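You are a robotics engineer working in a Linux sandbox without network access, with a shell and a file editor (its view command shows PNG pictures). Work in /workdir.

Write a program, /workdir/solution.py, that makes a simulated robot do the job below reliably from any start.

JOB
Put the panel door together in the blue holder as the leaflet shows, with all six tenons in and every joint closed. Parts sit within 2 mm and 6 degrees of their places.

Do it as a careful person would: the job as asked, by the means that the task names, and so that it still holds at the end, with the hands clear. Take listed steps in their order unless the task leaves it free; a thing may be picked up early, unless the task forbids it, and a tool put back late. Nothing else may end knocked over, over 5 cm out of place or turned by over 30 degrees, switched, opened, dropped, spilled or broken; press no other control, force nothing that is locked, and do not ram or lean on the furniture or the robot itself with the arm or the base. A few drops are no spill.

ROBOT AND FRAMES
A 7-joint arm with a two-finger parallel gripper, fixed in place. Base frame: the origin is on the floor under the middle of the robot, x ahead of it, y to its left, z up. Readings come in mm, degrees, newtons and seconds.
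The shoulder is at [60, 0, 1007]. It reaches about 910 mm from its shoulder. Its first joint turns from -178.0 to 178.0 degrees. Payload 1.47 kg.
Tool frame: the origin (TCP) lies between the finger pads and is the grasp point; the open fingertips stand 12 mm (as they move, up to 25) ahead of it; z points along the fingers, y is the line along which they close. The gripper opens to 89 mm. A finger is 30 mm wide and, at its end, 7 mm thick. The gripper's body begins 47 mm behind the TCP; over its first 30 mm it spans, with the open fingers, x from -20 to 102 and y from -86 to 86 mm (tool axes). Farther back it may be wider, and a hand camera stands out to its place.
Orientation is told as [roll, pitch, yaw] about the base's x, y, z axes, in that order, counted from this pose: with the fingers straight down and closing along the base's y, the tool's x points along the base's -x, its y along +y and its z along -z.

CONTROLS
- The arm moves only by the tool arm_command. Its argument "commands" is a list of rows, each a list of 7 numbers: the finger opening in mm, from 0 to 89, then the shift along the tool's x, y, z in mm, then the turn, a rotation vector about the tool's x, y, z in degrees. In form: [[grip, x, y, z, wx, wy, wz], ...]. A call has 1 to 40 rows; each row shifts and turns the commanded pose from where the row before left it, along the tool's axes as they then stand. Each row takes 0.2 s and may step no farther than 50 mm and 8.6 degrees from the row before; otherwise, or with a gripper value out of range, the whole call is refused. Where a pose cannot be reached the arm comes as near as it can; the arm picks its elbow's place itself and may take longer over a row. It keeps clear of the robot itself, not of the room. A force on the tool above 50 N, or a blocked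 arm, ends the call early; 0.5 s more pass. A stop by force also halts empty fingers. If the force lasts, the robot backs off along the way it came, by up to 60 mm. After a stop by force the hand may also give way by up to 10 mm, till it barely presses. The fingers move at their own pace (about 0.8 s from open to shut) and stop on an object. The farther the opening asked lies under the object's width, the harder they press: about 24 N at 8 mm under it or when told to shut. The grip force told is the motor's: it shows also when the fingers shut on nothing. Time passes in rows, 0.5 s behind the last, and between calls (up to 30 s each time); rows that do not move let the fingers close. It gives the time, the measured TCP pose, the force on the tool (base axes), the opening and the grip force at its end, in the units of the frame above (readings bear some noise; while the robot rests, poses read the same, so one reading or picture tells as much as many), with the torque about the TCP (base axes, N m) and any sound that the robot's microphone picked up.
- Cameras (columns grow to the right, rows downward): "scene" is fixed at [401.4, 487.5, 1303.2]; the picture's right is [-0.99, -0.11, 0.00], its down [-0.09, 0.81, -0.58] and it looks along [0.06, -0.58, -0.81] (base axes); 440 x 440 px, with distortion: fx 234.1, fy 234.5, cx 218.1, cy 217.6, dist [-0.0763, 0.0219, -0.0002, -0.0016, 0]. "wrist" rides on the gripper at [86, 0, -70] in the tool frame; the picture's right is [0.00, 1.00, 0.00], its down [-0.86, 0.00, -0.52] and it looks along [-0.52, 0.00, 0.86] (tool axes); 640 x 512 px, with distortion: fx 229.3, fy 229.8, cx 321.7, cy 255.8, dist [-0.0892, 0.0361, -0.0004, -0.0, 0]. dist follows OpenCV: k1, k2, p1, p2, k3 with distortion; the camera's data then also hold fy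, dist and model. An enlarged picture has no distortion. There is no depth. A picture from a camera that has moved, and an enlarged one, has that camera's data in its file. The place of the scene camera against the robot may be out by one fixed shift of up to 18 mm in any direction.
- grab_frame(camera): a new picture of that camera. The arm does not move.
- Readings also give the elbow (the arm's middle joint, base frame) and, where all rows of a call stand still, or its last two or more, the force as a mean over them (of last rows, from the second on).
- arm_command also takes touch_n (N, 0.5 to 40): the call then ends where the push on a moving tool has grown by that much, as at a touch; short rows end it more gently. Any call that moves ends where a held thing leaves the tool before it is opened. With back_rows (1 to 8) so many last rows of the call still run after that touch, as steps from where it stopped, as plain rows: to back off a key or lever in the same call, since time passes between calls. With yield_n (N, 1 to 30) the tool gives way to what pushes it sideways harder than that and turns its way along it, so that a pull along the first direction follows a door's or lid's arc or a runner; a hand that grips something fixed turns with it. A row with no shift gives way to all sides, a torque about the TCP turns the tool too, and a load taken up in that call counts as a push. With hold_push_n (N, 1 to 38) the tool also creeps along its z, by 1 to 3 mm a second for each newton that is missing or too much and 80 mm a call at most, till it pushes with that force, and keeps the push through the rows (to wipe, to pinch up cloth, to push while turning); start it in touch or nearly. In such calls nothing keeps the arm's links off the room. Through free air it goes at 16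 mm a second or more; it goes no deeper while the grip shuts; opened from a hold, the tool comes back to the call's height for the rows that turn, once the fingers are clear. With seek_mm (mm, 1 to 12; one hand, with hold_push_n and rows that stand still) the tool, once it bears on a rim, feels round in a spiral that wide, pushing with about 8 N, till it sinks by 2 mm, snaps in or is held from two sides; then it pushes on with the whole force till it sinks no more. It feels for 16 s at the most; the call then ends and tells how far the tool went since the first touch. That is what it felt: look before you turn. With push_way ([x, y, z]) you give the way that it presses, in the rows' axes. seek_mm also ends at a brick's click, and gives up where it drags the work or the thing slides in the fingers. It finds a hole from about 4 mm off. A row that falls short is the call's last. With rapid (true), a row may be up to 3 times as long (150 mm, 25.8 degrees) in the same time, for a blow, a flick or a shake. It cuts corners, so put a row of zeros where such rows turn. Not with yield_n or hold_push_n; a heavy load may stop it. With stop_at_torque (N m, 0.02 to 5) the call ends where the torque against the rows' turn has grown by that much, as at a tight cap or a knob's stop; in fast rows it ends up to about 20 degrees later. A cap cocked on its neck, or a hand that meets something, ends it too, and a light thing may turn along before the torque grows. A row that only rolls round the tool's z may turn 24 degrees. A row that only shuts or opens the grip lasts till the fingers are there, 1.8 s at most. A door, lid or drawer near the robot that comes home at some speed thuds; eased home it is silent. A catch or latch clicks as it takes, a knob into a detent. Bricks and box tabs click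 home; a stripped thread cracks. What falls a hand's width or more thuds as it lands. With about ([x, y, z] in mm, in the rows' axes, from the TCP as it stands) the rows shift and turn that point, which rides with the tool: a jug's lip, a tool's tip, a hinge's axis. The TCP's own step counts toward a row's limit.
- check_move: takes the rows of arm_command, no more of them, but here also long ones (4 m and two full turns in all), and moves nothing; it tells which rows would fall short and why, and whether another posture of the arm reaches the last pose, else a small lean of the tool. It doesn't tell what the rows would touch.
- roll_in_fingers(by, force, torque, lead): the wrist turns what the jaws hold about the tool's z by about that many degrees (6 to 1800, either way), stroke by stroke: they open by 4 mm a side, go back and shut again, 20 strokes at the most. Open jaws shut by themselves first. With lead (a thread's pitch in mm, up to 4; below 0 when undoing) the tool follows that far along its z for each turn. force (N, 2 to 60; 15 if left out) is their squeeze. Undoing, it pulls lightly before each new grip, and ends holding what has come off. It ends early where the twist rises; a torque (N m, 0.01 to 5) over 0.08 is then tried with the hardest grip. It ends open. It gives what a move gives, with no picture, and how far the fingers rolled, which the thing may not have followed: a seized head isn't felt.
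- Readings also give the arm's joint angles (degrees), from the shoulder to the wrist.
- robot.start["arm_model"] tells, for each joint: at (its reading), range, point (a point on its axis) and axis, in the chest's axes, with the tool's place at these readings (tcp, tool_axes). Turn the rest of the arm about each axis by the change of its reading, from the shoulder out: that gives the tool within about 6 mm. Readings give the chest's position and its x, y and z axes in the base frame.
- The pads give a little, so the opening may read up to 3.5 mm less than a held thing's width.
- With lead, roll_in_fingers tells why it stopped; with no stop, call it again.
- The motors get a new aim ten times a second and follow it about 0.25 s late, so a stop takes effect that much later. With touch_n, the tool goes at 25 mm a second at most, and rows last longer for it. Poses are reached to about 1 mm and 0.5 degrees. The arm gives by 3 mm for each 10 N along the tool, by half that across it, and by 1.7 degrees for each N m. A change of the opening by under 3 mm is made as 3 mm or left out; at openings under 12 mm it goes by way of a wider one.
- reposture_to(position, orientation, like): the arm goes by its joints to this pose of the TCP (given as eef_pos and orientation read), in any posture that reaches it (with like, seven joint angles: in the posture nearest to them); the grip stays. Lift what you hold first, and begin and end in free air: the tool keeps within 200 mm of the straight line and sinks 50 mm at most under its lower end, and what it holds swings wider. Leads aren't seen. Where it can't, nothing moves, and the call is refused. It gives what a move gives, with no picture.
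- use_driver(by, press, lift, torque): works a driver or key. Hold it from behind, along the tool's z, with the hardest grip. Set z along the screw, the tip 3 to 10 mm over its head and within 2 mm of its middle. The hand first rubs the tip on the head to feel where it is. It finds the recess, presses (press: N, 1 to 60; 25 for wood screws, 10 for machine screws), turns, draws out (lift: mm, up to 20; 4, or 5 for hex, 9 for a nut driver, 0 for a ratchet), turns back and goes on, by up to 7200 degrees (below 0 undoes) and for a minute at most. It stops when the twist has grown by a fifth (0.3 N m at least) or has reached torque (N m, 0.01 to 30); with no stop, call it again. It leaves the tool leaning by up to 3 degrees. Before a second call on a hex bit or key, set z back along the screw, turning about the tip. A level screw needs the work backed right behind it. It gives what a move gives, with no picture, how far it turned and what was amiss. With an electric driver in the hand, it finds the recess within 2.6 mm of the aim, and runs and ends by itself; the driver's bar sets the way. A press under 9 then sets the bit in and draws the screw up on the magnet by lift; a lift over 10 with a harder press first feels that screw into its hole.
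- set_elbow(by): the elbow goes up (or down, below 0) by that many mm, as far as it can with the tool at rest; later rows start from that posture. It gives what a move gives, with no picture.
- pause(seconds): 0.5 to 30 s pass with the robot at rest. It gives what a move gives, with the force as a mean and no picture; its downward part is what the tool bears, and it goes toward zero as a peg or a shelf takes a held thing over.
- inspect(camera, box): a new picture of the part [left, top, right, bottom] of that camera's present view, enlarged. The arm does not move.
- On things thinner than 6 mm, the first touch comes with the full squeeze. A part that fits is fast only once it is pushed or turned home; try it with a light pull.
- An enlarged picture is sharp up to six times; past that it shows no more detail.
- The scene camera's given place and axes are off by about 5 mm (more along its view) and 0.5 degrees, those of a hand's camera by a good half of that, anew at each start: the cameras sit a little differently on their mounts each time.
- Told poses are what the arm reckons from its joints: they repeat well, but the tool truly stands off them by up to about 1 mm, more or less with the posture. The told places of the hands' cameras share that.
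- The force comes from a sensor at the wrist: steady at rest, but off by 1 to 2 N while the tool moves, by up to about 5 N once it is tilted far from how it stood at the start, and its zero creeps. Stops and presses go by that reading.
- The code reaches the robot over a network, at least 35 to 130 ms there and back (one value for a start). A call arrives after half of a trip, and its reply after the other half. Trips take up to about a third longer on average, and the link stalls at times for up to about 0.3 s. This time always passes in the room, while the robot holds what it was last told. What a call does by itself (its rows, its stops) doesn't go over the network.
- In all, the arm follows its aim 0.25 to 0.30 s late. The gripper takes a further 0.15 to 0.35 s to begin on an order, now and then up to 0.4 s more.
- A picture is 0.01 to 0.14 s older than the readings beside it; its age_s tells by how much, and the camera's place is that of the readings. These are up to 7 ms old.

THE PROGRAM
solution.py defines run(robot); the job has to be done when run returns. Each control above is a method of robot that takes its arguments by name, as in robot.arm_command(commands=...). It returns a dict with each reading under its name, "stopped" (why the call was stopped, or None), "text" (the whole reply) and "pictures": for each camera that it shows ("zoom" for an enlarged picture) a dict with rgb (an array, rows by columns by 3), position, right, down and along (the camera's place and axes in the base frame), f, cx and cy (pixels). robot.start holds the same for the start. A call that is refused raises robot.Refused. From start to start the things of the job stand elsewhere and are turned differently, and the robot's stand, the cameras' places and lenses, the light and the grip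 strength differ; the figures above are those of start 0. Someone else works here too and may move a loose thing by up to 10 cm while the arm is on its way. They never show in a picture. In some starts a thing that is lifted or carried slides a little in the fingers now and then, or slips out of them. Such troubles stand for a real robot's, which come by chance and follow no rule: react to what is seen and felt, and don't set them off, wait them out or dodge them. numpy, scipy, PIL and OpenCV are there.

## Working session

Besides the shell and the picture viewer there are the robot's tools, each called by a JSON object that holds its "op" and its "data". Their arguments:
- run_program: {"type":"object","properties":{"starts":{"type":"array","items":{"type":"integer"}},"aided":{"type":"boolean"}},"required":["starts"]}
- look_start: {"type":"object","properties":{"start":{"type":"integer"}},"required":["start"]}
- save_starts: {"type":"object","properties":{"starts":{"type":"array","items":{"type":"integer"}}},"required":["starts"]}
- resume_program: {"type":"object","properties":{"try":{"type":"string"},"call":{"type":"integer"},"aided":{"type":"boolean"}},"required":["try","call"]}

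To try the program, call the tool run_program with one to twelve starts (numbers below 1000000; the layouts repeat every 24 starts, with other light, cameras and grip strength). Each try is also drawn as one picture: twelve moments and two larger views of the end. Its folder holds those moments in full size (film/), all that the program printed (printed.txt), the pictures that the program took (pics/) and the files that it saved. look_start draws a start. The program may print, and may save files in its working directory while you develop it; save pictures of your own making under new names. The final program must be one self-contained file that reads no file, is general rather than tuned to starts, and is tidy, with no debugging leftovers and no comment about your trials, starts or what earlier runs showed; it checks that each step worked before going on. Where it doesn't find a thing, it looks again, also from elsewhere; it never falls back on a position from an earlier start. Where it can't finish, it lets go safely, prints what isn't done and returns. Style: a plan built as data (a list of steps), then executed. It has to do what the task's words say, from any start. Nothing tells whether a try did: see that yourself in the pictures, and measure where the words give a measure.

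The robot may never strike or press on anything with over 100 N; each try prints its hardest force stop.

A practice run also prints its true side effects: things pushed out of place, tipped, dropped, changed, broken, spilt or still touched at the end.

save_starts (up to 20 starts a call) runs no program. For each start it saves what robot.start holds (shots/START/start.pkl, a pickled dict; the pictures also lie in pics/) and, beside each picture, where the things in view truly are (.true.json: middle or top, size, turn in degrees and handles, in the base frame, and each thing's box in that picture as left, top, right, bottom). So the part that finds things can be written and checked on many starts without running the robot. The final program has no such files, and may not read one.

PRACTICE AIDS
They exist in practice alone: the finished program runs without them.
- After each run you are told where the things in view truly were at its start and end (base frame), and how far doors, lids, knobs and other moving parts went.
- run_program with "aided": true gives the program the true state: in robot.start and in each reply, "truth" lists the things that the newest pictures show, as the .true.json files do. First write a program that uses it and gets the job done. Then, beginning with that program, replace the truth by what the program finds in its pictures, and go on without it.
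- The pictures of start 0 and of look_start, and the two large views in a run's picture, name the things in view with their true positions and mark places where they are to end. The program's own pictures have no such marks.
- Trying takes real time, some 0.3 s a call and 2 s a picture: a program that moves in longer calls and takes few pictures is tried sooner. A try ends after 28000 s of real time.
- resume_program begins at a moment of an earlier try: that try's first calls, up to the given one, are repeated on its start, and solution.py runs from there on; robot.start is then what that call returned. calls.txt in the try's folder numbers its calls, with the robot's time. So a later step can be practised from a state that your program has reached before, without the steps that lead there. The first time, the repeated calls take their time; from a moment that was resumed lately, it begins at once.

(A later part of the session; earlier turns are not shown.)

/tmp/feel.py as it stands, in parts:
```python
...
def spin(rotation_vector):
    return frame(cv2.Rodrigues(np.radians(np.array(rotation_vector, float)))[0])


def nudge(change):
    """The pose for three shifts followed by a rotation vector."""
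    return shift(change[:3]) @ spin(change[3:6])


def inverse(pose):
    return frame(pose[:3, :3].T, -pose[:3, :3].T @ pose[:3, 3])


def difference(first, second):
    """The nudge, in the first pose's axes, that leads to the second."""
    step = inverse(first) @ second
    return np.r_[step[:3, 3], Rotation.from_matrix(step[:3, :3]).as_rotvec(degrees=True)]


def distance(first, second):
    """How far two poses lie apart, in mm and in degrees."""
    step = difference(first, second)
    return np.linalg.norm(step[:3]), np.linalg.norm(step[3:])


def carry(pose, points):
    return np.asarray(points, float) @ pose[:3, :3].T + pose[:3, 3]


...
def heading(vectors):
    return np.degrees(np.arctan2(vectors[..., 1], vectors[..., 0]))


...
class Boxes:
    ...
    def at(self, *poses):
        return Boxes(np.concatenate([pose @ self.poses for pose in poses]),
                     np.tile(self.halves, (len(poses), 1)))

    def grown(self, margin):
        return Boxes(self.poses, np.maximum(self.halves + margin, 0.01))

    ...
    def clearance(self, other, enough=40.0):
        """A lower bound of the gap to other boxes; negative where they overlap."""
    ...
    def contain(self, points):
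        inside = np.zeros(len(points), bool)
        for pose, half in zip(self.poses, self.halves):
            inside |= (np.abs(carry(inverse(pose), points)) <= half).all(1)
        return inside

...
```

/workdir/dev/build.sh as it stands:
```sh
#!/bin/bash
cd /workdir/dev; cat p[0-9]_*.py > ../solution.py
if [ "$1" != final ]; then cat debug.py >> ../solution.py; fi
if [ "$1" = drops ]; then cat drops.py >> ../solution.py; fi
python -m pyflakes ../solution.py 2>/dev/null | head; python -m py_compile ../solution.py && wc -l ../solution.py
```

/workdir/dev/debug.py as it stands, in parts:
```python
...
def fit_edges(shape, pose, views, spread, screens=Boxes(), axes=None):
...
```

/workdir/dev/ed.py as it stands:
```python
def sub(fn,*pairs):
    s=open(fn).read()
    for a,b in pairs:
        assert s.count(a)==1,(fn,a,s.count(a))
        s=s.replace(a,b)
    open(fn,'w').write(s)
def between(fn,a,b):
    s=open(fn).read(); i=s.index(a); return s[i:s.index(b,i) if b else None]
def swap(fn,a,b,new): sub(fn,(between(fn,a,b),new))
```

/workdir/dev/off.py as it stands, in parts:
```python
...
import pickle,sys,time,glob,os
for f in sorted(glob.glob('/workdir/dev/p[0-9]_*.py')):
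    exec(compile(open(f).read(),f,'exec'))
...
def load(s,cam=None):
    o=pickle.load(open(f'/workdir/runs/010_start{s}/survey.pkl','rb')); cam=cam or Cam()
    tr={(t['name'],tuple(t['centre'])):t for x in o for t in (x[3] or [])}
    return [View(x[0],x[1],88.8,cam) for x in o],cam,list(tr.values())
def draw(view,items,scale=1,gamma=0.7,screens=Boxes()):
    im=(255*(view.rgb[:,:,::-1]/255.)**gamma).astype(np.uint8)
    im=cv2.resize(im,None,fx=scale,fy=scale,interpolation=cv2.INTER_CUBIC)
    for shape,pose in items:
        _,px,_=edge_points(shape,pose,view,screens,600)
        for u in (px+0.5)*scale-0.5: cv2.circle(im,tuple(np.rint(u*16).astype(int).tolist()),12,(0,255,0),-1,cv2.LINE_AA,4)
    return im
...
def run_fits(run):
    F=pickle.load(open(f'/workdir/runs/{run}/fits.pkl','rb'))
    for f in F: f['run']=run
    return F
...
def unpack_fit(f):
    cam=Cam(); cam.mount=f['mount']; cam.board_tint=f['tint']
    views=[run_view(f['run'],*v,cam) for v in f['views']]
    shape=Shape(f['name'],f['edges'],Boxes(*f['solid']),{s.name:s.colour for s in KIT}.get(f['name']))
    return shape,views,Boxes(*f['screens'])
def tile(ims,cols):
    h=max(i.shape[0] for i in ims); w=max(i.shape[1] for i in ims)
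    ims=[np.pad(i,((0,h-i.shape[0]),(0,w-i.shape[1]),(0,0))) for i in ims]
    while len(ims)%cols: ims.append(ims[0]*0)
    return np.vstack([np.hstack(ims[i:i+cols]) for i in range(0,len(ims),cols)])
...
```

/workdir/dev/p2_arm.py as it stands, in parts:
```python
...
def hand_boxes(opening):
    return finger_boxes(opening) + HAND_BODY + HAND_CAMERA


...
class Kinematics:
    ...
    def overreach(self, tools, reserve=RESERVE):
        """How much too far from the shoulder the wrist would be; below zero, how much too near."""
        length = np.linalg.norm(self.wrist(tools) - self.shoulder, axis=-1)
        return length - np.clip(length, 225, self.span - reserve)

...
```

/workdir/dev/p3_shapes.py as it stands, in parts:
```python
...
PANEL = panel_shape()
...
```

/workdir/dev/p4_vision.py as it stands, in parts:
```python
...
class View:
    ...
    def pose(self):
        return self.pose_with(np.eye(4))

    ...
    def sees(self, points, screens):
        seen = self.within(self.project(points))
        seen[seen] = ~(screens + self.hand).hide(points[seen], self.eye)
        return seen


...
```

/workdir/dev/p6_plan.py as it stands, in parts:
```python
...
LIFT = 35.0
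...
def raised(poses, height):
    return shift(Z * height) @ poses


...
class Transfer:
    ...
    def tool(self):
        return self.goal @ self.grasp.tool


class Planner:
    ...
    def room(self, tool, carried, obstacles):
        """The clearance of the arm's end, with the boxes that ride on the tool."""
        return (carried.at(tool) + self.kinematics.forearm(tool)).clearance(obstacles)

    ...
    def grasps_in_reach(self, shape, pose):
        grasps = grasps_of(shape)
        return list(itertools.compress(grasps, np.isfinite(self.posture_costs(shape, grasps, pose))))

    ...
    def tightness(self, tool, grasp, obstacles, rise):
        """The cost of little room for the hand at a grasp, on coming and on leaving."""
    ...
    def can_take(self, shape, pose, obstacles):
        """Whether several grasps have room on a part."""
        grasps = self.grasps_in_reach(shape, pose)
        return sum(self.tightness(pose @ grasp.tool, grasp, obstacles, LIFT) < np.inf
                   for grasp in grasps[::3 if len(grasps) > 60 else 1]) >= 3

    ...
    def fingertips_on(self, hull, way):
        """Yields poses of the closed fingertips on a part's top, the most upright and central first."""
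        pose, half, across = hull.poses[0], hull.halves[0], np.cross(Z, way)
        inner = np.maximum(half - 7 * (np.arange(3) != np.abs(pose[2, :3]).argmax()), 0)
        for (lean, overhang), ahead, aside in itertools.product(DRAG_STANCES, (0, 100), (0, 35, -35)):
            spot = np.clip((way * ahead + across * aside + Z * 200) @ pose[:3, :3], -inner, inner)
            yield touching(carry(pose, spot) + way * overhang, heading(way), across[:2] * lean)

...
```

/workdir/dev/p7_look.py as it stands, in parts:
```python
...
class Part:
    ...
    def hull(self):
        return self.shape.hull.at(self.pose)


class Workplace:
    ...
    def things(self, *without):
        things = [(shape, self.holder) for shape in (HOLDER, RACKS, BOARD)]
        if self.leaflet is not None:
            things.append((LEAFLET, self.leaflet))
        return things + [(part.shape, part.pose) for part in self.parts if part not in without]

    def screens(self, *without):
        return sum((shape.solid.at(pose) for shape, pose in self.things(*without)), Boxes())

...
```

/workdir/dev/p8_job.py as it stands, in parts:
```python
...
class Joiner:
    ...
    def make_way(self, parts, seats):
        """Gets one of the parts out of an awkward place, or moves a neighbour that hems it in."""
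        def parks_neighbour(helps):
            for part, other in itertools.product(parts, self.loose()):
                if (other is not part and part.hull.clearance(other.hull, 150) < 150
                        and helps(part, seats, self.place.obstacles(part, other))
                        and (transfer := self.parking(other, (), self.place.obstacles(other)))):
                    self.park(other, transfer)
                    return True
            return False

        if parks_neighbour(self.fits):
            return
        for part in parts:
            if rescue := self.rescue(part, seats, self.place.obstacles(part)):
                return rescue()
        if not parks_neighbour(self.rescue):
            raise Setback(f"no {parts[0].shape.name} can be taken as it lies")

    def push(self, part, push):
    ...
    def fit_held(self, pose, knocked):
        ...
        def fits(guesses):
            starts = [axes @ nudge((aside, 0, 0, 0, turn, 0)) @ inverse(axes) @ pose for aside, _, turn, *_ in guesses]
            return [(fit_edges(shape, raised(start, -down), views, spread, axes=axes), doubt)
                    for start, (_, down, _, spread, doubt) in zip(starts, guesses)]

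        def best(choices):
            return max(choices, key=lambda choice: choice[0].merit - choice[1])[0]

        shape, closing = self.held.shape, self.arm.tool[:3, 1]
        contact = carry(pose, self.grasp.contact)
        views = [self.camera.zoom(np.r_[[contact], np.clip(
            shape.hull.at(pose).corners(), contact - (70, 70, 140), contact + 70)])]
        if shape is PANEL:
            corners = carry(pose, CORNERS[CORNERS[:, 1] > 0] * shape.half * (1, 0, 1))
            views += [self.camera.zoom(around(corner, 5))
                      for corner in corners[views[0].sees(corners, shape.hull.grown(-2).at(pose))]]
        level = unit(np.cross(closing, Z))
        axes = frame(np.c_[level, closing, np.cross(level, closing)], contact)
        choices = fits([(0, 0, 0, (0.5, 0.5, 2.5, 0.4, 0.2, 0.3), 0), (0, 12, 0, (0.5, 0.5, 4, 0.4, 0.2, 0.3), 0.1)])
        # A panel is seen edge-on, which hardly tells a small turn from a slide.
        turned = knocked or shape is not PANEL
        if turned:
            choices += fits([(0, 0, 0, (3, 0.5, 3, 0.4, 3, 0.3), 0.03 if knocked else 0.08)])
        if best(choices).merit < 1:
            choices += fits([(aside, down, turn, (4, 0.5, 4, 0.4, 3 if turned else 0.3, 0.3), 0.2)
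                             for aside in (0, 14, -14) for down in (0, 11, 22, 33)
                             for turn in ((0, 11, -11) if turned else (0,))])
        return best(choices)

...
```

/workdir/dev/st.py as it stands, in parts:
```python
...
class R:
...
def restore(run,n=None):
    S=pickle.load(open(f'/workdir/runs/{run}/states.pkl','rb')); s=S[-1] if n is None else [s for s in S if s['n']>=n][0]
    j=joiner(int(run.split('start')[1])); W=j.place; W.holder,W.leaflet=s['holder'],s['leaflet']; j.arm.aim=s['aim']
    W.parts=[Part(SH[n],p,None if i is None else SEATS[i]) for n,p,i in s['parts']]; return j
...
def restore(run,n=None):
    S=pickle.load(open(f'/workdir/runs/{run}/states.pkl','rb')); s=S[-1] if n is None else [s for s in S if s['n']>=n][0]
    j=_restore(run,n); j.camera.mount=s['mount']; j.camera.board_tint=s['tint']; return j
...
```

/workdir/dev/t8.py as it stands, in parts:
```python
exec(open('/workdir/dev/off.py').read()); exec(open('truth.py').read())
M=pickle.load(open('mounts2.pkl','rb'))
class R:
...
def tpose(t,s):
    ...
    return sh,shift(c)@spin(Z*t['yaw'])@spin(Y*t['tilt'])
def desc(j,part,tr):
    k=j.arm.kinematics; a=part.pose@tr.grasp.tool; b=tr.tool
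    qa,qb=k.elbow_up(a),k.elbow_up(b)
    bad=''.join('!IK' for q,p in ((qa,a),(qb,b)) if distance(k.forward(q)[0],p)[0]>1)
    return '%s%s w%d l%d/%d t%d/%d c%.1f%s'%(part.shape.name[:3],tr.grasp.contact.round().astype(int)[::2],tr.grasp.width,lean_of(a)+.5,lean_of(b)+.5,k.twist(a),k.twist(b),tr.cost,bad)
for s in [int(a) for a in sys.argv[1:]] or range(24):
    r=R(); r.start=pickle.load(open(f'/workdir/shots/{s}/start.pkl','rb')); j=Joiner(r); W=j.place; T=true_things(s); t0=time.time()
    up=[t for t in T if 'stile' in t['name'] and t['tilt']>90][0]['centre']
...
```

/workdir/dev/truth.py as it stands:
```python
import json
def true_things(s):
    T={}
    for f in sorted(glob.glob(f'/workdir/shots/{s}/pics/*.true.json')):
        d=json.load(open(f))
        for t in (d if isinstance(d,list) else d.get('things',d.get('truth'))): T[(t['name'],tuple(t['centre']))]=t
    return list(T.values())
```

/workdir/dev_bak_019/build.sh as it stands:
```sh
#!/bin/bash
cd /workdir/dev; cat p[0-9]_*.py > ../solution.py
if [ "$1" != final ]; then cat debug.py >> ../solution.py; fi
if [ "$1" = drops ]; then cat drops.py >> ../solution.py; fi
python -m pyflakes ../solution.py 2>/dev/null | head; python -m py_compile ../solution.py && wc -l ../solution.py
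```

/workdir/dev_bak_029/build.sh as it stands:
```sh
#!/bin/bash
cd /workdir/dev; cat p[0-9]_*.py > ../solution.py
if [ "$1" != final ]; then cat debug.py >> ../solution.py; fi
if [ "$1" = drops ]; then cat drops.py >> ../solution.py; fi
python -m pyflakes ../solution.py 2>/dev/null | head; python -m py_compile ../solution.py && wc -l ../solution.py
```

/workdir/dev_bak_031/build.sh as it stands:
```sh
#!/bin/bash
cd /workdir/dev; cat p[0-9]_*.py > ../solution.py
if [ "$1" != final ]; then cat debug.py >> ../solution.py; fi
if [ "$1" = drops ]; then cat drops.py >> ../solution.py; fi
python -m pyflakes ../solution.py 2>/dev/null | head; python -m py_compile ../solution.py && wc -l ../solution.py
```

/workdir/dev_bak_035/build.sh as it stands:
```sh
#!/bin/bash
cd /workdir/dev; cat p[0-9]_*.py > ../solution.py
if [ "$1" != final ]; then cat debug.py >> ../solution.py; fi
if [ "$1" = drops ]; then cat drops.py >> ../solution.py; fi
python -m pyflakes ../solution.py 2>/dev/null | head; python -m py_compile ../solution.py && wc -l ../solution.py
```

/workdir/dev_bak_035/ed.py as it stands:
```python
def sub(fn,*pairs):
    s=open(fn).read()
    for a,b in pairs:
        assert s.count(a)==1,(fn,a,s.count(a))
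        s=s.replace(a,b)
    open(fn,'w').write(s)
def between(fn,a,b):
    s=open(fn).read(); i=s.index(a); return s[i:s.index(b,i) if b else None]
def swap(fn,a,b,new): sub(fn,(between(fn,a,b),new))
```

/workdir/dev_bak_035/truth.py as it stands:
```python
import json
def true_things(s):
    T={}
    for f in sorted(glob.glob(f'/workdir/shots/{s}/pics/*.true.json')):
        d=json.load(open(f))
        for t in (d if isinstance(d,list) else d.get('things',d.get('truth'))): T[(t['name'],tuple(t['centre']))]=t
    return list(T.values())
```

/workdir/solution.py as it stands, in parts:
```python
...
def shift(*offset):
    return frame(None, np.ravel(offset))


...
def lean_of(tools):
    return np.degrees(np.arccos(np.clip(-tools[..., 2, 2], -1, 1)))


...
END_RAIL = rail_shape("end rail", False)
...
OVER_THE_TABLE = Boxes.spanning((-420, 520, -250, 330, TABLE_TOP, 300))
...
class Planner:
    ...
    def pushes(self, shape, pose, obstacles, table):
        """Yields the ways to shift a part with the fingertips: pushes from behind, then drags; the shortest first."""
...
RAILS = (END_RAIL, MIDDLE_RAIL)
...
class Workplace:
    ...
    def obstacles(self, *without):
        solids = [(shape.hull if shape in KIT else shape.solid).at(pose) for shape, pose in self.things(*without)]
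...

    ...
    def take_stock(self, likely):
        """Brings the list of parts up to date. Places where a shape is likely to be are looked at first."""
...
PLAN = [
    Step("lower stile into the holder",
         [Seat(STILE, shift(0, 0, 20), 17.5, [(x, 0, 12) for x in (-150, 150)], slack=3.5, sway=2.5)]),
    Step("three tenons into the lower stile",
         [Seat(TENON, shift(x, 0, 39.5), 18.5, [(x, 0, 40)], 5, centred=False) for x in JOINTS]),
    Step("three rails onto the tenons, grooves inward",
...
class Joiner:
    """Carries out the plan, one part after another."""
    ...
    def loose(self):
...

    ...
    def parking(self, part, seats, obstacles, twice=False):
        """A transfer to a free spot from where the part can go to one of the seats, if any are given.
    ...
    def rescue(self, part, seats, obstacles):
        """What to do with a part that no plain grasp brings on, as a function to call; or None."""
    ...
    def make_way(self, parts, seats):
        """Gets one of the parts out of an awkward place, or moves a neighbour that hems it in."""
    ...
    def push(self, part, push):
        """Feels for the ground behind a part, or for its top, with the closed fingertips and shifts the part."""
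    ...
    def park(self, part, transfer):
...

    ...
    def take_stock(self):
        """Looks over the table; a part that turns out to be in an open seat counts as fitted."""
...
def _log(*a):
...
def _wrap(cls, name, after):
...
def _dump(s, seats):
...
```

```bash
cd /workdir/dev; export PYTHONPATH=.:$PYTHONPATH; cat > /tmp/e.py <<'E'
from ed import *
sub('p8_job.py',
('''        if not parks_neighbour(self.rescue):
''','''        if not parks_neighbour(self.rescue):
            self.place.parts = [part for part in self.place.parts if part not in parts]
'''),
('''        if best(choices).merit < 1:
''','''        if best(choices).merit < 1:
            turns = (0, 11, -11, 22, -22) if knocked else (0, 11, -11) if turned else (0,)
'''),
('''                             for aside in (0, 14, -14) for down in (0, 11, 22, 33)
                             for turn in ((0, 11, -11) if turned else (0,))])
''','''                             for aside in (0, 14, -14) for down in (0, 11, 22, 33) for turn in turns])
'''))
E
python /tmp/e.py
mkdir -p /tmp/old && cp t8.py truth.py mounts2.pkl /tmp/old/ && sed 's#/workdir/dev/p\[0-9\]#/workdir/dev_bak_035/p[0-9]#' off.py > /tmp/old/off.py && sed -i "s#/workdir/dev/off.py#/tmp/old/off.py#" /tmp/old/t8.py
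(cd /tmp/old; OMP_NUM_THREADS=1 python t8.py > /tmp/t8_old.txt 2>&1 &) ; OMP_NUM_THREADS=1 python t8.py > /tmp/t8_new.txt 2>&1; sleep 5; diff <(cut -d' ' -f1,3- /tmp/t8_old.txt) <(cut -d' ' -f1,3- /tmp/t8_new.txt); wc -l /tmp/t8_*.txt; grep -c "FAIL\|LOOP\|NOROUTE" /tmp/t8_new.txt
```

```text
1c1
< 0 ten[ 0 10] w20 l0/0 t-31/-19 c4.1 | end[ 0 52] w40 l45/45 t46/-20 c5.2 | PARK end[ 0 48] w40 l15/15 t-2/0 c2.1 | mid[-2 48] w20 l30/30 t-59/83 c1.4 | pan[25 53] w6 l30/30 t-65/87 c2.5 | pan[25 53] w6 l30/30 t-69/74 c2.5 | ten[ 1 11] w8 l15/15 t51/70 c2.3 | ten[ 0 15] w8 l0/0 t54/82 c1.7 | ten[-1 12] w8 l15/15 t55/-83 c1.6
---
> 0 ten[ 0 10] w20 l0/0 t-31/-19 c4.1 | end[ 0 52] w40 l45/45 t46/-20 c5.2 | PARK end[ 0 48] w40 l15/15 t-2/0 c2.1 | mid[-2 48] w20 l30/30 t-59/83 c1.4 | pan[25 53] w6 l30/30 t-65/87 c2.5 | pan[25 53] w6 l30/30 t-69/74 c2.5 | ten[ 1 11] w8 l15/15 t51/70 c2.3 | ten[ 0 14] w8 l0/0 t54/82 c1.7 | ten[-1 12] w8 l15/15 t55/-83 c1.6
3c3
< 2 ten[ 1 11] w8 l0/0 t44/-87 c1.2 | ten[ 0 14] w8 l0/0 t53/-87 c1.7 | ten[-1 12] w8 l15/15 t54/75 c1.6 | ten[-1 12] w8 l15/15 t59/-70 c1.6
---
> 2 ten[ 1 11] w8 l0/0 t44/-87 c1.2 | ten[ 0 15] w8 l0/0 t53/-87 c1.7 | ten[-1 12] w8 l15/15 t54/75 c1.6 | ten[-1 12] w8 l15/15 t59/-70 c1.6
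8,9c8,9
< 7 PARK end[  0 -50] w40 l45/45 t-38/-43 c7.0 | ten[ 0 14] w8 l0/0 t51/81 c1.7 | ten[ 1 11] w8 l0/0 t52/68 c1.7 | ten[-1 12] w8 l15/15 t55/-83 c1.6
< 8 end[-2 48] w20 l30/30 t-19/96 c1.4 | mid[-2 48] w20 l30/30 t33/83 c1.4 | pan[25 53] w6 l30/30 t-65/87 c2.5 | pan[25 53] w6 l30/30 t-69/74 c2.5 | ten[ 1 11] w8 l15/15 t54/70 c2.3 | ten[ 0 15] w8 l0/0 t55/82 c1.7 | ten[-1 12] w8 l15/15 t58/-83 c1.6
---
> 7 PARK end[  0 -50] w40 l45/45 t-38/-43 c7.0 | ten[ 0 15] w8 l0/0 t51/81 c1.7 | ten[ 1 11] w8 l0/0 t52/68 c1.7 | ten[-1 12] w8 l15/15 t55/-83 c1.6
> 8 end[-2 48] w20 l30/30 t-19/96 c1.4 | mid[-6 46] w20 l15/15 t33/83 c1.4 | pan[25 53] w6 l30/30 t-65/87 c2.5 | pan[25 53] w6 l30/30 t-69/74 c2.5 | ten[ 1 11] w8 l15/15 t54/70 c2.3 | ten[ 0 14] w8 l0/0 t55/82 c1.7 | ten[-1 12] w8 l15/15 t58/-83 c1.6
11c11
< 10 ten[ 0 14] w8 l0/0 t40/74 c1.7 | ten[-1 12] w8 l15/15 t41/-87 c1.6 | ten[-1 12] w8 l15/15 t44/60 c1.5
---
> 10 ten[ 0 15] w8 l0/0 t40/74 c1.7 | ten[-1 12] w8 l15/15 t41/-87 c1.6 | ten[-1 12] w8 l15/15 t44/60 c1.5
14,16c14,16
< 13 ten[ 0 14] w8 l0/0 t37/74 c1.7 | ten[-1 12] w8 l15/15 t41/-87 c1.6 | ten[-1 12] w8 l15/15 t44/60 c1.5
< 14 ten[ 0 14] w8 l0/0 t55/86 c1.7 | ten[-1 12] w8 l15/15 t56/-78 c1.6 | ten[-1 12] w8 l15/15 t60/72 c1.6
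< 15 ten[ 0 15] w8 l0/0 t48/-87 c1.7 | ten[-1 12] w8 l15/15 t54/75 c1.6 | ten[-1 12] w8 l15/15 t59/-70 c1.6
---
> 13 ten[ 0 15] w8 l0/0 t37/74 c1.7 | ten[-1 12] w8 l15/15 t41/-87 c1.6 | ten[-1 12] w8 l15/15 t44/60 c1.5
> 14 ten[ 0 15] w8 l0/0 t55/86 c1.7 | ten[-1 12] w8 l15/15 t56/-78 c1.6 | ten[-1 12] w8 l15/15 t60/72 c1.6
> 15 ten[ 0 14] w8 l0/0 t48/-87 c1.7 | ten[-1 12] w8 l15/15 t54/75 c1.6 | ten[-1 12] w8 l15/15 t59/-70 c1.6
18c18
< 17 end[-2 38] w20 l30/30 t-53/-102 c1.5 | ten[ 0 15] w8 l0/0 t59/-87 c1.7 | ten[-1 12] w8 l15/15 t62/77 c1.6 | ten[-1 12] w8 l15/15 t64/-73 c1.6
---
> 17 end[-2 24] w20 l30/30 t-53/-102 c1.5 | ten[ 0 15] w8 l0/0 t59/-87 c1.7 | ten[-1 12] w8 l15/15 t62/77 c1.6 | ten[-1 12] w8 l15/15 t64/-73 c1.6
21a22,24
> 21 mid[-2 48] w20 l30/30 t-61/75 c1.4 | ten[ 0 15] w8 l0/0 t40/74 c1.7 | ten[-1 12] w8 l15/15 t41/-87 c1.6 | ten[-1 12] w8 l15/15 t44/60 c1.5
> 22 ten[ 0 15] w8 l0/0 t41/80 c1.7 | ten[-1 12] w8 l15/15 t44/-81 c1.6 | ten[-1 12] w8 l15/15 t49/64 c1.5
> 23 mid[ 7 43] w20 l45/45 t48/73 c2.9 | ten[ 0 14] w8 l0/0 t40/71 c1.7 | ten[ 1 11] w8 l0/0 t41/58 c1.6 | ten[ 1 12] w8 l15/15 t45/87 c1.6
  24 /tmp/t8_new.txt
  21 /tmp/t8_old.txt
  45 total
0
```

```bash
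cd /workdir/dev; export PYTHONPATH=.:$PYTHONPATH; cat > u6.py <<'E'
from st import *
F=run_fits('042_start1008')
f=[f for f in F if f['n']==186 and f['who']=='measure_grip'][0]; _,views,_=unpack_fit(f); pose,axes=f['pose'],f['axes']
res=[];t=time.time()
for aside in (0,14,-14):
  for down in (0,11,22,33):
    for turn in (0,11,-11,22,-22):
        s=raised(axes@nudge((aside,0,0,0,turn,0))@inverse(axes)@pose,-down)
        g=fit_edges(PANEL,s,views,(4,0.5,4,0.4,3,0.3),axes=axes); res.append((g.merit,g.support,aside,down,turn,g.pose[:3,3],heading(g.pose[:3,0])))
for r in sorted(res,key=lambda r:-r[0])[:6]: print(r)
print(pose[:3,3],'%.0fs'%(time.time()-t))
E
python u6.py
```

```text
Traceback (most recent call last):
  File "/workdir/dev/u6.py", line 3, in <module>
    f=[f for f in F if f['n']==186 and f['who']=='measure_grip'][0]; _,views,_=unpack_fit(f); pose,axes=f['pose'],f['axes']
                                                                               ~~~~~~~~~~^^^
  File "/workdir/dev/off.py", line 68, in unpack_fit
    views=[run_view(f['run'],*v,cam) for v in f['views']]
           ~~~~~~~~^^^^^^^^^^^^^^^^^
  File "/workdir/dev/off.py", line 64, in run_view
    pic=dict(meta); pic['rgb']=cv2.imread(pic_files(run)[meta.get('call',0)])[:,:,::-1].copy()
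                                          ~~~~~~~~~^^^^^
  File "/workdir/dev/off.py", line 61, in pic_files
    assert len(fs)==len(calls),(len(fs),len(calls))
           ^^^^^^^^^^^^^^^^^^^
AssertionError: (161, 260)
```

```bash
cd /workdir/dev; export PYTHONPATH=.:$PYTHONPATH; ls ../runs/042_start1008/pics | head -3; python - <<'E'
s=open('u6.py').read()
s=s.replace("F=run_fits","""import off
run='042_start1008'
calls=[int(l.split()[0])-301 for l in open(f'/workdir/runs/{run}/calls.txt') if ('inspect' in l or 'grab_frame' in l) and int(l.split()[0])>300]
fs=sorted((f for f in glob.glob(f'/workdir/runs/{run}/pics/*.png') if 'scene' not in f),key=lambda f:int(os.path.basename(f).split('_')[0]))
print(len(calls),len(fs)); MAP=dict(zip(calls[::-1],fs[::-1])); off.pic_files=lambda r:MAP
F=run_fits""",1)
open('u6.py','w').write(s)
E
python u6.py
```

```text
343_wrist.json
343_wrist.png
346_wrist.json
161 161
(np.float64(0.8885739561033626), np.float64(0.7619047619047619), 14, 0, -11, array([589.28, -13.66, 857.45]), np.float64(-61.93735772922746))
(np.float64(0.7835036731853438), np.float64(0.7254509018036072), 14, 11, -22, array([577.78, -16.53, 855.07]), np.float64(-45.365081843918624))
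(np.float64(0.7691018977190498), np.float64(0.703921568627451), 14, 11, -11, array([586.45, -17.06, 852.82]), np.float64(-55.491840703270995))
(np.float64(0.6348796317450777), np.float64(0.5720250521920668), 14, 0, -22, array([578.41, -19.21, 867.59]), np.float64(-45.833529906426314))
(np.float64(0.571157725344754), np.float64(0.5103092783505154), 14, 0, 0, array([602.86, -20.93, 861.9 ]), np.float64(-72.7876187154656))
(np.float64(0.5374070762553875), np.float64(0.49843260188087773), 14, 11, 0, array([599.64, -20.19, 852.35]), np.float64(-69.16056310711801))
[615.79 -24.02 860.39] 11s
```

```bash
cd /workdir/dev; export PYTHONPATH=.:$PYTHONPATH; python - <<'E'
s=open('u6.py').read()
s=s[:s.index("res=[]")]+'''
s=axes@nudge((14,0,0,0,-11,0))@inverse(axes)@pose
g=fit_edges(PANEL,s,views,(4,0.5,4,0.4,3,0.3),axes=axes)
cv2.imwrite('/tmp/m.png',tile([draw(v,[(PANEL,p)],0.9) for p in (pose,g.pose) for v in views],3))
print(axes, difference(views[0].tool,pose))
'''
open('u7.py','w').write(s)
E
python u7.py; grep -n "class Fit" -A22 p4_vision.py
```

```text
161 161
[[ -0.97  -0.2   -0.16 605.81]
 [  0.25  -0.76  -0.59 -60.08]
 [  0.    -0.61   0.79 908.4 ]
 [  0.     0.     0.     1.  ]] [  25.      0.     74.88  127.28    0.   -127.28]
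147:class Fit:
148-    """A pose, and the share of its edge points that show: of all, and of those that fix its worst axis."""
149-    pose: np.ndarray
150-    support: float = 0.0
151-    weakest: float = 0.0
152-    points: int = 0
153-    mount: np.ndarray = None
154-
155-    @property
156-    def sure(self):
157-        return self.support > 0.62 and self.weakest > 0.5
158-
159-    @property
160-    def merit(self):
161-        return self.support + 0.3 * self.weakest
162-
163-
164-def best_change(jacobian, places, clearness, spread, centre, search):
165-    """The change of parameters that lays the edge points on the edge candidates."""
166-    prior = np.diag(1 / spread ** 2) * len(jacobian) / 60
167-    # Points that alone tell some direction count for more, lest long edges drown them.
168-    shares = ((jacobian @ np.linalg.inv(jacobian.T @ jacobian + prior)) * jacobian).sum(1)
169-    shares = 0.3 / len(shares) + 0.7 * shares / shares.sum()
```

View /tmp/m.png

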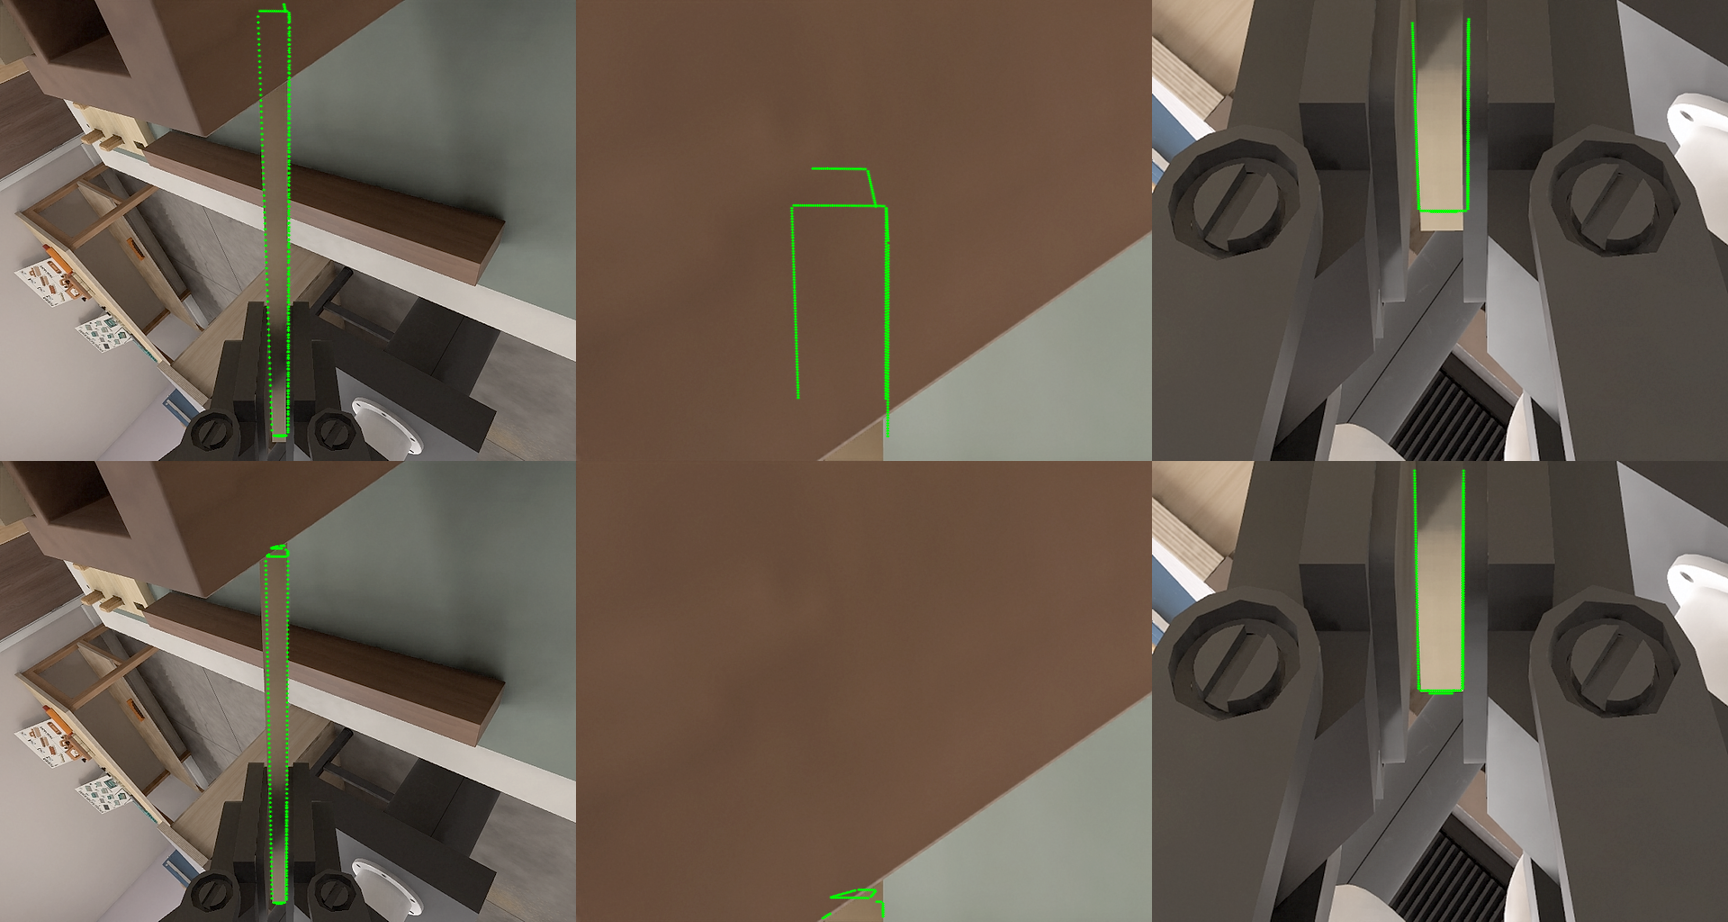

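```bash
cd /workdir/dev; export PYTHONPATH=.:$PYTHONPATH; cat > /tmp/e.py <<'E'
from ed import *
sub('p8_job.py',
('''            turns = (0, 11, -11, 22, -22) if knocked else (0, 11, -11) if turned else (0,)
''',''),
('''                             for aside in (0, 14, -14) for down in (0, 11, 22, 33) for turn in turns])
''','''                             for aside in (0, 14, -14) for down in (0, 11, 22, 33)
                             for turn in ((0, 11, -11) if turned else (0,))])
'''),
('views, spread, axes=axes), doubt)','views, spread, screens, axes), doubt)'),
('''        shape, closing = self.held.shape, self.arm.tool[:3, 1]
''','''        shape, closing, screens = self.held.shape, self.arm.tool[:3, 1], self.place.screens()
'''),
('views[0].sees(corners, shape.hull.grown(-2).at(pose))]]','views[0].sees(corners, shape.hull.grown(-2).at(pose) + screens)]]'))
E
python /tmp/e.py; python - <<'E'
s=open('u6.py').read()
s=s.replace("res=[]","screens=restore('042_start1008',174); screens.place.parts=[p for p in screens.place.parts if p.seat or p.shape is not PANEL]; screens=screens.place.screens(); res=[]").replace("axes=axes)","screens,axes)").replace("(0,11,-11,22,-22)","(0,11,-11)")
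s+="\nfor sp in ((0.5, 0.5, 2.5, 0.4, 0.2, 0.3),(3, 0.5, 3, 0.4, 3, 0.3)):\n    g=fit_edges(PANEL,pose,views,sp,screens,axes); print(g.merit,g.support,g.pose[:3,3])\n"
open('u6.py','w').write(s)
E
python u6.py
cat > u8.py <<'E'
from st import *
for run in ('037_start1010','037_start1013'):
    F=run_fits(run); S=pickle.load(open(f'/workdir/runs/{run}/states.pkl','rb')); seen=set(); worst=0
    for f in F:
        if f['who']!='measure_grip' or f['n'] in seen: continue
        seen.add(f['n']); j=restore(run,max(s['n'] for s in S if s['n']<=f['n'])); W=j.place
        shape,views,_=unpack_fit(f)
        g=fit_edges(shape,f['pose'],views,f['spread'],W.screens(),f['axes']); d=distance(g.pose,f['result'])
        if d[0]>0.05: print(run,f['n'],f['name'],d,'%.2f %.2f'%(f['support'],g.support))
    print(run,len(seen),'checked')
E
python u8.py
```

```text
161 161
(np.float64(1.0714457951403489), np.float64(0.8164435946462715), -14, 0, -11, array([617.74, -24.56, 861.41]), np.float64(-63.7117052700559))
(np.float64(1.045712904162463), np.float64(0.7948717948717948), -14, 0, 0, array([618.39, -25.18, 862.  ]), np.float64(-65.94830116789797))
(np.float64(1.0443683894592606), np.float64(0.7954144620811288), 0, 0, -11, array([614.68, -23.57, 861.27]), np.float64(-64.65104741526395))
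(np.float64(1.0259358554813107), np.float64(0.7746967071057193), 0, 0, 0, array([613.21, -23.71, 861.9 ]), np.float64(-68.12274569203622))
(np.float64(1.0230104337268286), np.float64(0.7876712328767124), -14, 0, 11, array([635.59, -22.77, 853.29]), np.float64(-78.29556279226179))
(np.float64(0.8714955182018049), np.float64(0.7528089887640449), 14, 0, -11, array([589.26, -13.67, 857.47]), np.float64(-62.068672559239914))
[615.79 -24.02 860.39] 5s
1.0999574930208964 0.8306997742663657 [615.46 -24.74 862.47]
1.038386714963642 0.785063752276867 [613.46 -23.79 861.92]
037_start1010 15 checked
037_start1013 14 checked
```

```bash
cd /workdir/dev; export PYTHONPATH=.:$PYTHONPATH; cat > far.py <<'E'

def _work(s):
    def lying(): return [p for p in s.loose() if p.shape in RAILS and abs(p.pose[2, 2]) < 0.5]
    s.take_stock(); W = s.place; r = lying()[0]
    u = next(u for u in s.planner.pushes(r.shape, r.pose, W.obstacles(r), OVER_THE_TABLE.at(W.holder)) if u.way[0] > 70)
    try: s.push(r, u)
    except Setback: pass
    for _ in range(3):
        s.take_stock(); r = lying()[0]; _dump(s, None); seats = PLAN[2].seats
        try:
            t = s.parking(r, seats, W.obstacles(r))
            if t: s.park(r, t); break
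            s.make_way([r], seats)
        except Setback: pass
    return []
Joiner.work = _work
_wrap(Arm, 'follow', lambda s, r, p, **k: k and ('hold_push_n' in k or k.get('touch_n') == 3) and _log('  follow', k, r, s.tool[:3, 3], s.force, s.joints.round()))
E
./build.sh; cat far.py >> ../solution.py; cat > u9.py <<'E'
from st import *
j=restore('037_start1014',44); W=j.place; r=[p for p in W.parts if p.shape is END_RAIL and p.pose[2,3]<760][0]
u=next(u for u in j.planner.pushes(r.shape, r.pose, W.obstacles(r), OVER_THE_TABLE.at(W.holder)) if u.way[0] > 70); print(u.way,u.on_top,lean_of(u.tool))
r.pose=shift(u.way)@r.pose; print(r.pose[:3,3], j.parking(r,PLAN[2].seats,W.obstacles(r)), j.rescue(r,PLAN[2].seats,W.obstacles(r)))
E
python u9.py | cut -c1-300 | tail -12; cd /tmp; python -c "
import runpy; g=runpy.run_path('/workdir/solution.py')"
```

```text
2294 ../solution.py
[78.2  44.56  0.  ] False 35.0
[909.93 358.92 750.15] None None
```

```bash
cd /workdir/dev; export PYTHONPATH=.:$PYTHONPATH; cat > u5.py <<'E'
from st import *
def lst(j,p):
    W=j.place; obs=W.obstacles(p); n=0
    for u in j.planner.pushes(p.shape,p.pose,obs,OVER_THE_TABLE.at(W.holder)):
        q=shift(u.way)@p.pose; G=j.planner.grasps_in_reach(p.shape,q); free=sum(j.planner.tightness(q@g.tool,g,obs,LIFT)<np.inf for g in G)
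        print('   ',u.on_top,u.way,'lean %.0f'%lean_of(u.tool),len(G),free); n+=1
        if n>14: break
j=restore('037_start1014',44); W=j.place; r=[p for p in W.parts if p.shape is END_RAIL and p.pose[2,3]<760][0]
r.pose=shift(78,44.6,0)@r.pose; lst(j,r)
P=j.planner; obs=W.obstacles(r); way=carry(spin(Z*30),-X)
for t in list(P.fingertips_on(r.hull,way))[30:]:
    if P.kinematics.overreach(t,4)<1: print('     lean %.0f'%lean_of(t),carry(t,Z*24.5),[round(P.room(shift(way*d)@t,hand_boxes(0),obs),1) for d in (0,20,35,60,90)],[(s.name) for s,p in W.things(r) if hand_boxes(0).at(shift(way*60)@t).clearance(s.solid.at(p))<1])
E
python u5.py
cat > u2.py <<'E'
exec(open('/workdir/dev/off.py').read()); exec(open('truth.py').read())
src=open('t8.py').read(); exec(src[src.index("M=pickle"):src.index("def desc")])
for s in [int(a) for a in sys.argv[1:]]:
    r=R(); r.start=pickle.load(open(f'/workdir/shots/{s}/start.pkl','rb')); j=Joiner(r); W=j.place; T=true_things(s); P=j.planner
    up=[t for t in T if 'stile' in t['name'] and t['tilt']>90][0]['centre']
    W.holder=shift(up[0]+170,up[1],759)@spin(Z*-90); W.leaflet=M[s][2] if s in M else W.holder@shift(-40,150,-19)
    W.parts=[Part(*tpose(t,s)) for t in T if any(k in t['name'] for k in ('stile','tenon','panel','rail'))]
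    for p in list(W.parts):
        if p.shape in RAILS and np.linalg.norm(p.pose[:3,3]-j.arm.kinematics.shoulder)>835:
            obs=W.obstacles(p); home=p.pose; out=[]
            for d in (55,90):
                for a in range(0,360,45):
                    p.pose=q=shift(carry(spin(Z*a),X*d))@home
                    if p.shape.hull.grown(-1).at(q).clearance(obs)<0 or not OVER_THE_TABLE.at(W.holder).contain(q[None,:3,3])[0]: continue
                    if any(P.tightness(q@g.tool,g,obs,LIFT)<np.inf for g in P.grasps_in_reach(p.shape,q)): res='ok'
                    else:
                        U=list(P.pushes(p.shape,q,obs,OVER_THE_TABLE.at(W.holder)))
                        good=next((u for u in U if P.can_take(p.shape,shift(u.way)@q,obs)),None)
                        res=('drag' if good.on_top else 'push') if good else 'NO(%d)'%sum(u.on_top for u in U)
                    out.append('%d/%d %s'%(d,a,res))
            p.pose=home; print(s,'lying' if abs(home[2,2])<.5 else 'up',home[:2,3].round(),'axis',home[:2,2],', '.join(out),flush=True)
E
(OMP_NUM_THREADS=1 python u2.py 6 7 5 20 > /tmp/a.txt &) ; OMP_NUM_THREADS=1 python u2.py 1 18 23 0; sleep 10; cat /tmp/a.txt
```

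```text
    False [17.38  9.9   0.  ] lean 45 0 0
     lean 45 [863.36 351.6  770.74] [np.float64(-11.1), np.float64(-11.1), np.float64(-11.1), np.float64(-6.4), np.float64(16.4)] ['middle rail']
     lean 45 [863.36 351.6  770.74] [np.float64(-11.1), np.float64(-11.1), np.float64(-11.1), np.float64(-6.4), np.float64(16.4)] ['middle rail']
     lean 45 [863.36 351.6  770.74] [np.float64(-11.1), np.float64(-11.1), np.float64(-11.1), np.float64(-6.4), np.float64(16.4)] ['middle rail']
     lean 50 [862.52 351.12 771.62] [np.float64(-11.1), np.float64(-11.1), np.float64(-11.1), np.float64(-3.5), np.float64(14.0)] ['middle rail']
     lean 50 [862.52 351.12 771.62] [np.float64(-11.1), np.float64(-11.1), np.float64(-11.1), np.float64(-3.5), np.float64(14.0)] ['middle rail']
     lean 50 [862.52 351.12 771.62] [np.float64(-11.1), np.float64(-11.1), np.float64(-11.1), np.float64(-3.5), np.float64(14.0)] ['middle rail']
     lean 55 [861.63 350.6  772.42] [np.float64(-11.1), np.float64(-11.1), np.float64(-11.1), np.float64(1.2), np.float64(11.4)] []
     lean 55 [861.63 350.6  772.42] [np.float64(-11.1), np.float64(-11.1), np.float64(-11.1), np.float64(1.2), np.float64(11.4)] []
     lean 55 [861.63 350.6  772.42] [np.float64(-11.1), np.float64(-11.1), np.float64(-11.1), np.float64(1.2), np.float64(11.4)] []
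1 up [750. 438.] axis [0. 0.] 55/0 ok, 55/45 ok, 55/90 ok, 55/135 ok, 55/180 ok, 90/0 ok
1 up [870. 351.] axis [ 0.81 -0.07] 55/45 NO(0), 55/90 NO(0), 90/45 NO(0), 90/90 NO(0)
18 lying [846. 339.] axis [-0.98 -0.19] 55/0 ok, 55/45 ok, 55/90 ok, 55/270 NO(1), 55/315 drag, 90/0 ok, 90/270 NO(0), 90/315 NO(0)
23 up [667. 549.] axis [0. 0.] 55/0 drag, 55/45 drag, 55/135 push, 55/315 ok, 90/0 drag, 90/315 ok
0 up [746. 457.] axis [0. 0.] 55/0 drag, 55/45 drag, 55/135 ok, 55/180 ok, 90/0 drag, 90/180 ok
6 lying [832. 313.] axis [ 1. -0.] 55/0 NO(1), 55/45 NO(3), 55/90 NO(0), 90/0 NO(0), 90/45 NO(0), 90/90 NO(0)
7 lying [850. 340.] axis [ 0.97 -0.22] 55/0 NO(0), 55/45 NO(0), 55/90 NO(2), 90/0 NO(0), 90/45 NO(0), 90/90 NO(1)
5 lying [797. 430.] axis [0.97 0.24] 55/0 NO(2), 55/45 NO(2), 55/90 NO(1), 55/270 NO(0), 55/315 NO(3), 90/0 NO(0), 90/45 NO(0), 90/270 NO(0), 90/315 NO(0)
20 lying [793. 413.] axis [-1.   -0.02] 55/0 ok, 55/270 ok, 55/315 ok, 90/0 NO(0), 90/270 ok, 90/315 ok
```

```bash
cd /workdir/dev; export PYTHONPATH=.:$PYTHONPATH; sed -i 's/obs=W.obstacles(p); home/obs=W.obstacles(*[o for o in W.parts if o.shape in RAILS]); home/' u2.py; (OMP_NUM_THREADS=1 python u2.py 6 7 5 > /tmp/a.txt &) ; OMP_NUM_THREADS=1 python u2.py 18 20 1; sleep 15; cat /tmp/a.txt
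```

```text
18 lying [846. 339.] axis [-0.98 -0.19] 55/0 ok, 55/45 ok, 55/90 ok, 55/270 ok, 55/315 ok, 90/0 ok, 90/270 ok, 90/315 drag
20 lying [793. 413.] axis [-1.   -0.02] 55/0 ok, 55/270 ok, 55/315 ok, 90/0 ok, 90/270 ok, 90/315 ok
1 up [750. 438.] axis [0. 0.] 55/0 ok, 55/45 ok, 55/90 ok, 55/135 ok, 55/180 ok, 90/0 ok, 90/180 ok, 90/315 ok
1 up [870. 351.] axis [ 0.81 -0.07] 55/45 NO(0), 55/90 NO(0), 90/45 NO(0), 90/90 NO(0)
6 lying [832. 313.] axis [ 1. -0.] 55/0 drag, 55/45 ok, 55/90 ok, 90/0 drag, 90/45 drag, 90/90 ok
7 lying [850. 340.] axis [ 0.97 -0.22] 55/0 drag, 55/45 drag, 55/90 drag, 90/0 NO(0), 90/45 NO(0), 90/90 NO(3)
```

```bash
cd /workdir/dev; cat /tmp/a.txt | tail -1; sed -i 's/range(3)/range(4)/' far.py; ./build.sh; cat far.py >> ../solution.py
```

```text
5 lying [797. 430.] axis [0.97 0.24] 55/0 ok, 55/45 ok, 55/90 ok, 55/270 ok, 55/315 ok, 90/0 drag, 90/45 drag, 90/270 ok, 90/315 ok
2294 ../solution.py
```

{"op": "run_program", "data": {"starts": [6], "aided": true}}

```text
start 6: the program ran to its end; ended at 290 s after 110 calls; force stops 0; side effects: none; picture: runs/043_start6/film.png
truly, at the start (base frame, mm): door stile middle [560.0, 30.0, 769.0], turned -90.0 degrees; door stile middle [485.0, 30.0, 769.0], turned -90.0 degrees; end rail middle [482.0, 457.0, 802.0], turned -116.0 degrees; middle rail middle [756.0, 380.0, 811.0], turned 98.0 degrees; end rail middle [832.0, 313.0, 750.0], turned 90.0 degrees; loose tenon middle [470.0, 365.0, 767.0], turned -90.0 degrees; loose tenon middle [470.0, 315.0, 767.0], turned -90.0 degrees; loose tenon middle [470.0, 265.0, 767.0], turned -90.0 degrees; loose tenon middle [525.0, 365.0, 767.0], turned -90.0 degrees; loose tenon middle [525.0, 315.0, 767.0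], turned -90.0 degrees; loose tenon middle [525.0, 265.0, 767.0], turned -90.0 degrees; door panel middle [532.0, -270.0, 818.0], turned -90.0 degrees; door panel middle [632.0, -270.0, 818.0], turned -90.0 degrees; door parts board middle [595.0, 30.0, 755.0], turned -90.0 degrees; door holder middle [655.0, 30.0, 763.0], turned -90.0 degrees
truly, at the end (base frame, mm): door stile middle [560.0, 30.0, 769.0], turned -90.0 degrees; door stile middle [485.0, 30.0, 769.0], turned -90.0 degrees; end rail middle [482.0, 457.0, 802.0], turned -116.0 degrees; middle rail middle [756.0, 380.0, 811.0], turned 98.0 degrees; end rail middle [871.0, 351.0, 750.0], turned 68.0 degrees; loose tenon middle [470.0, 365.0, 767.0], turned -90.0 degrees; loose tenon middle [470.0, 315.0, 767.0], turned -90.0 degrees; loose tenon middle [470.0, 265.0, 767.0], turned -90.0 degrees; loose tenon middle [525.0, 365.0, 767.0], turned -90.0 degrees; loose tenon middle [525.0, 315.0, 767.0], turned -90.0 degrees; loose tenon middle [525.0, 265.0, 767.0], turned -90.0 degrees; door panel middle [532.0, -270.0, 818.0], turned -90.0 degrees; door panel middle [632.0, -270.0, 818.0], turned -90.0 degrees; cross screwdriver middle [800.0, 730.0, 895.0], turned -94.0 degrees
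The door is put together.
```

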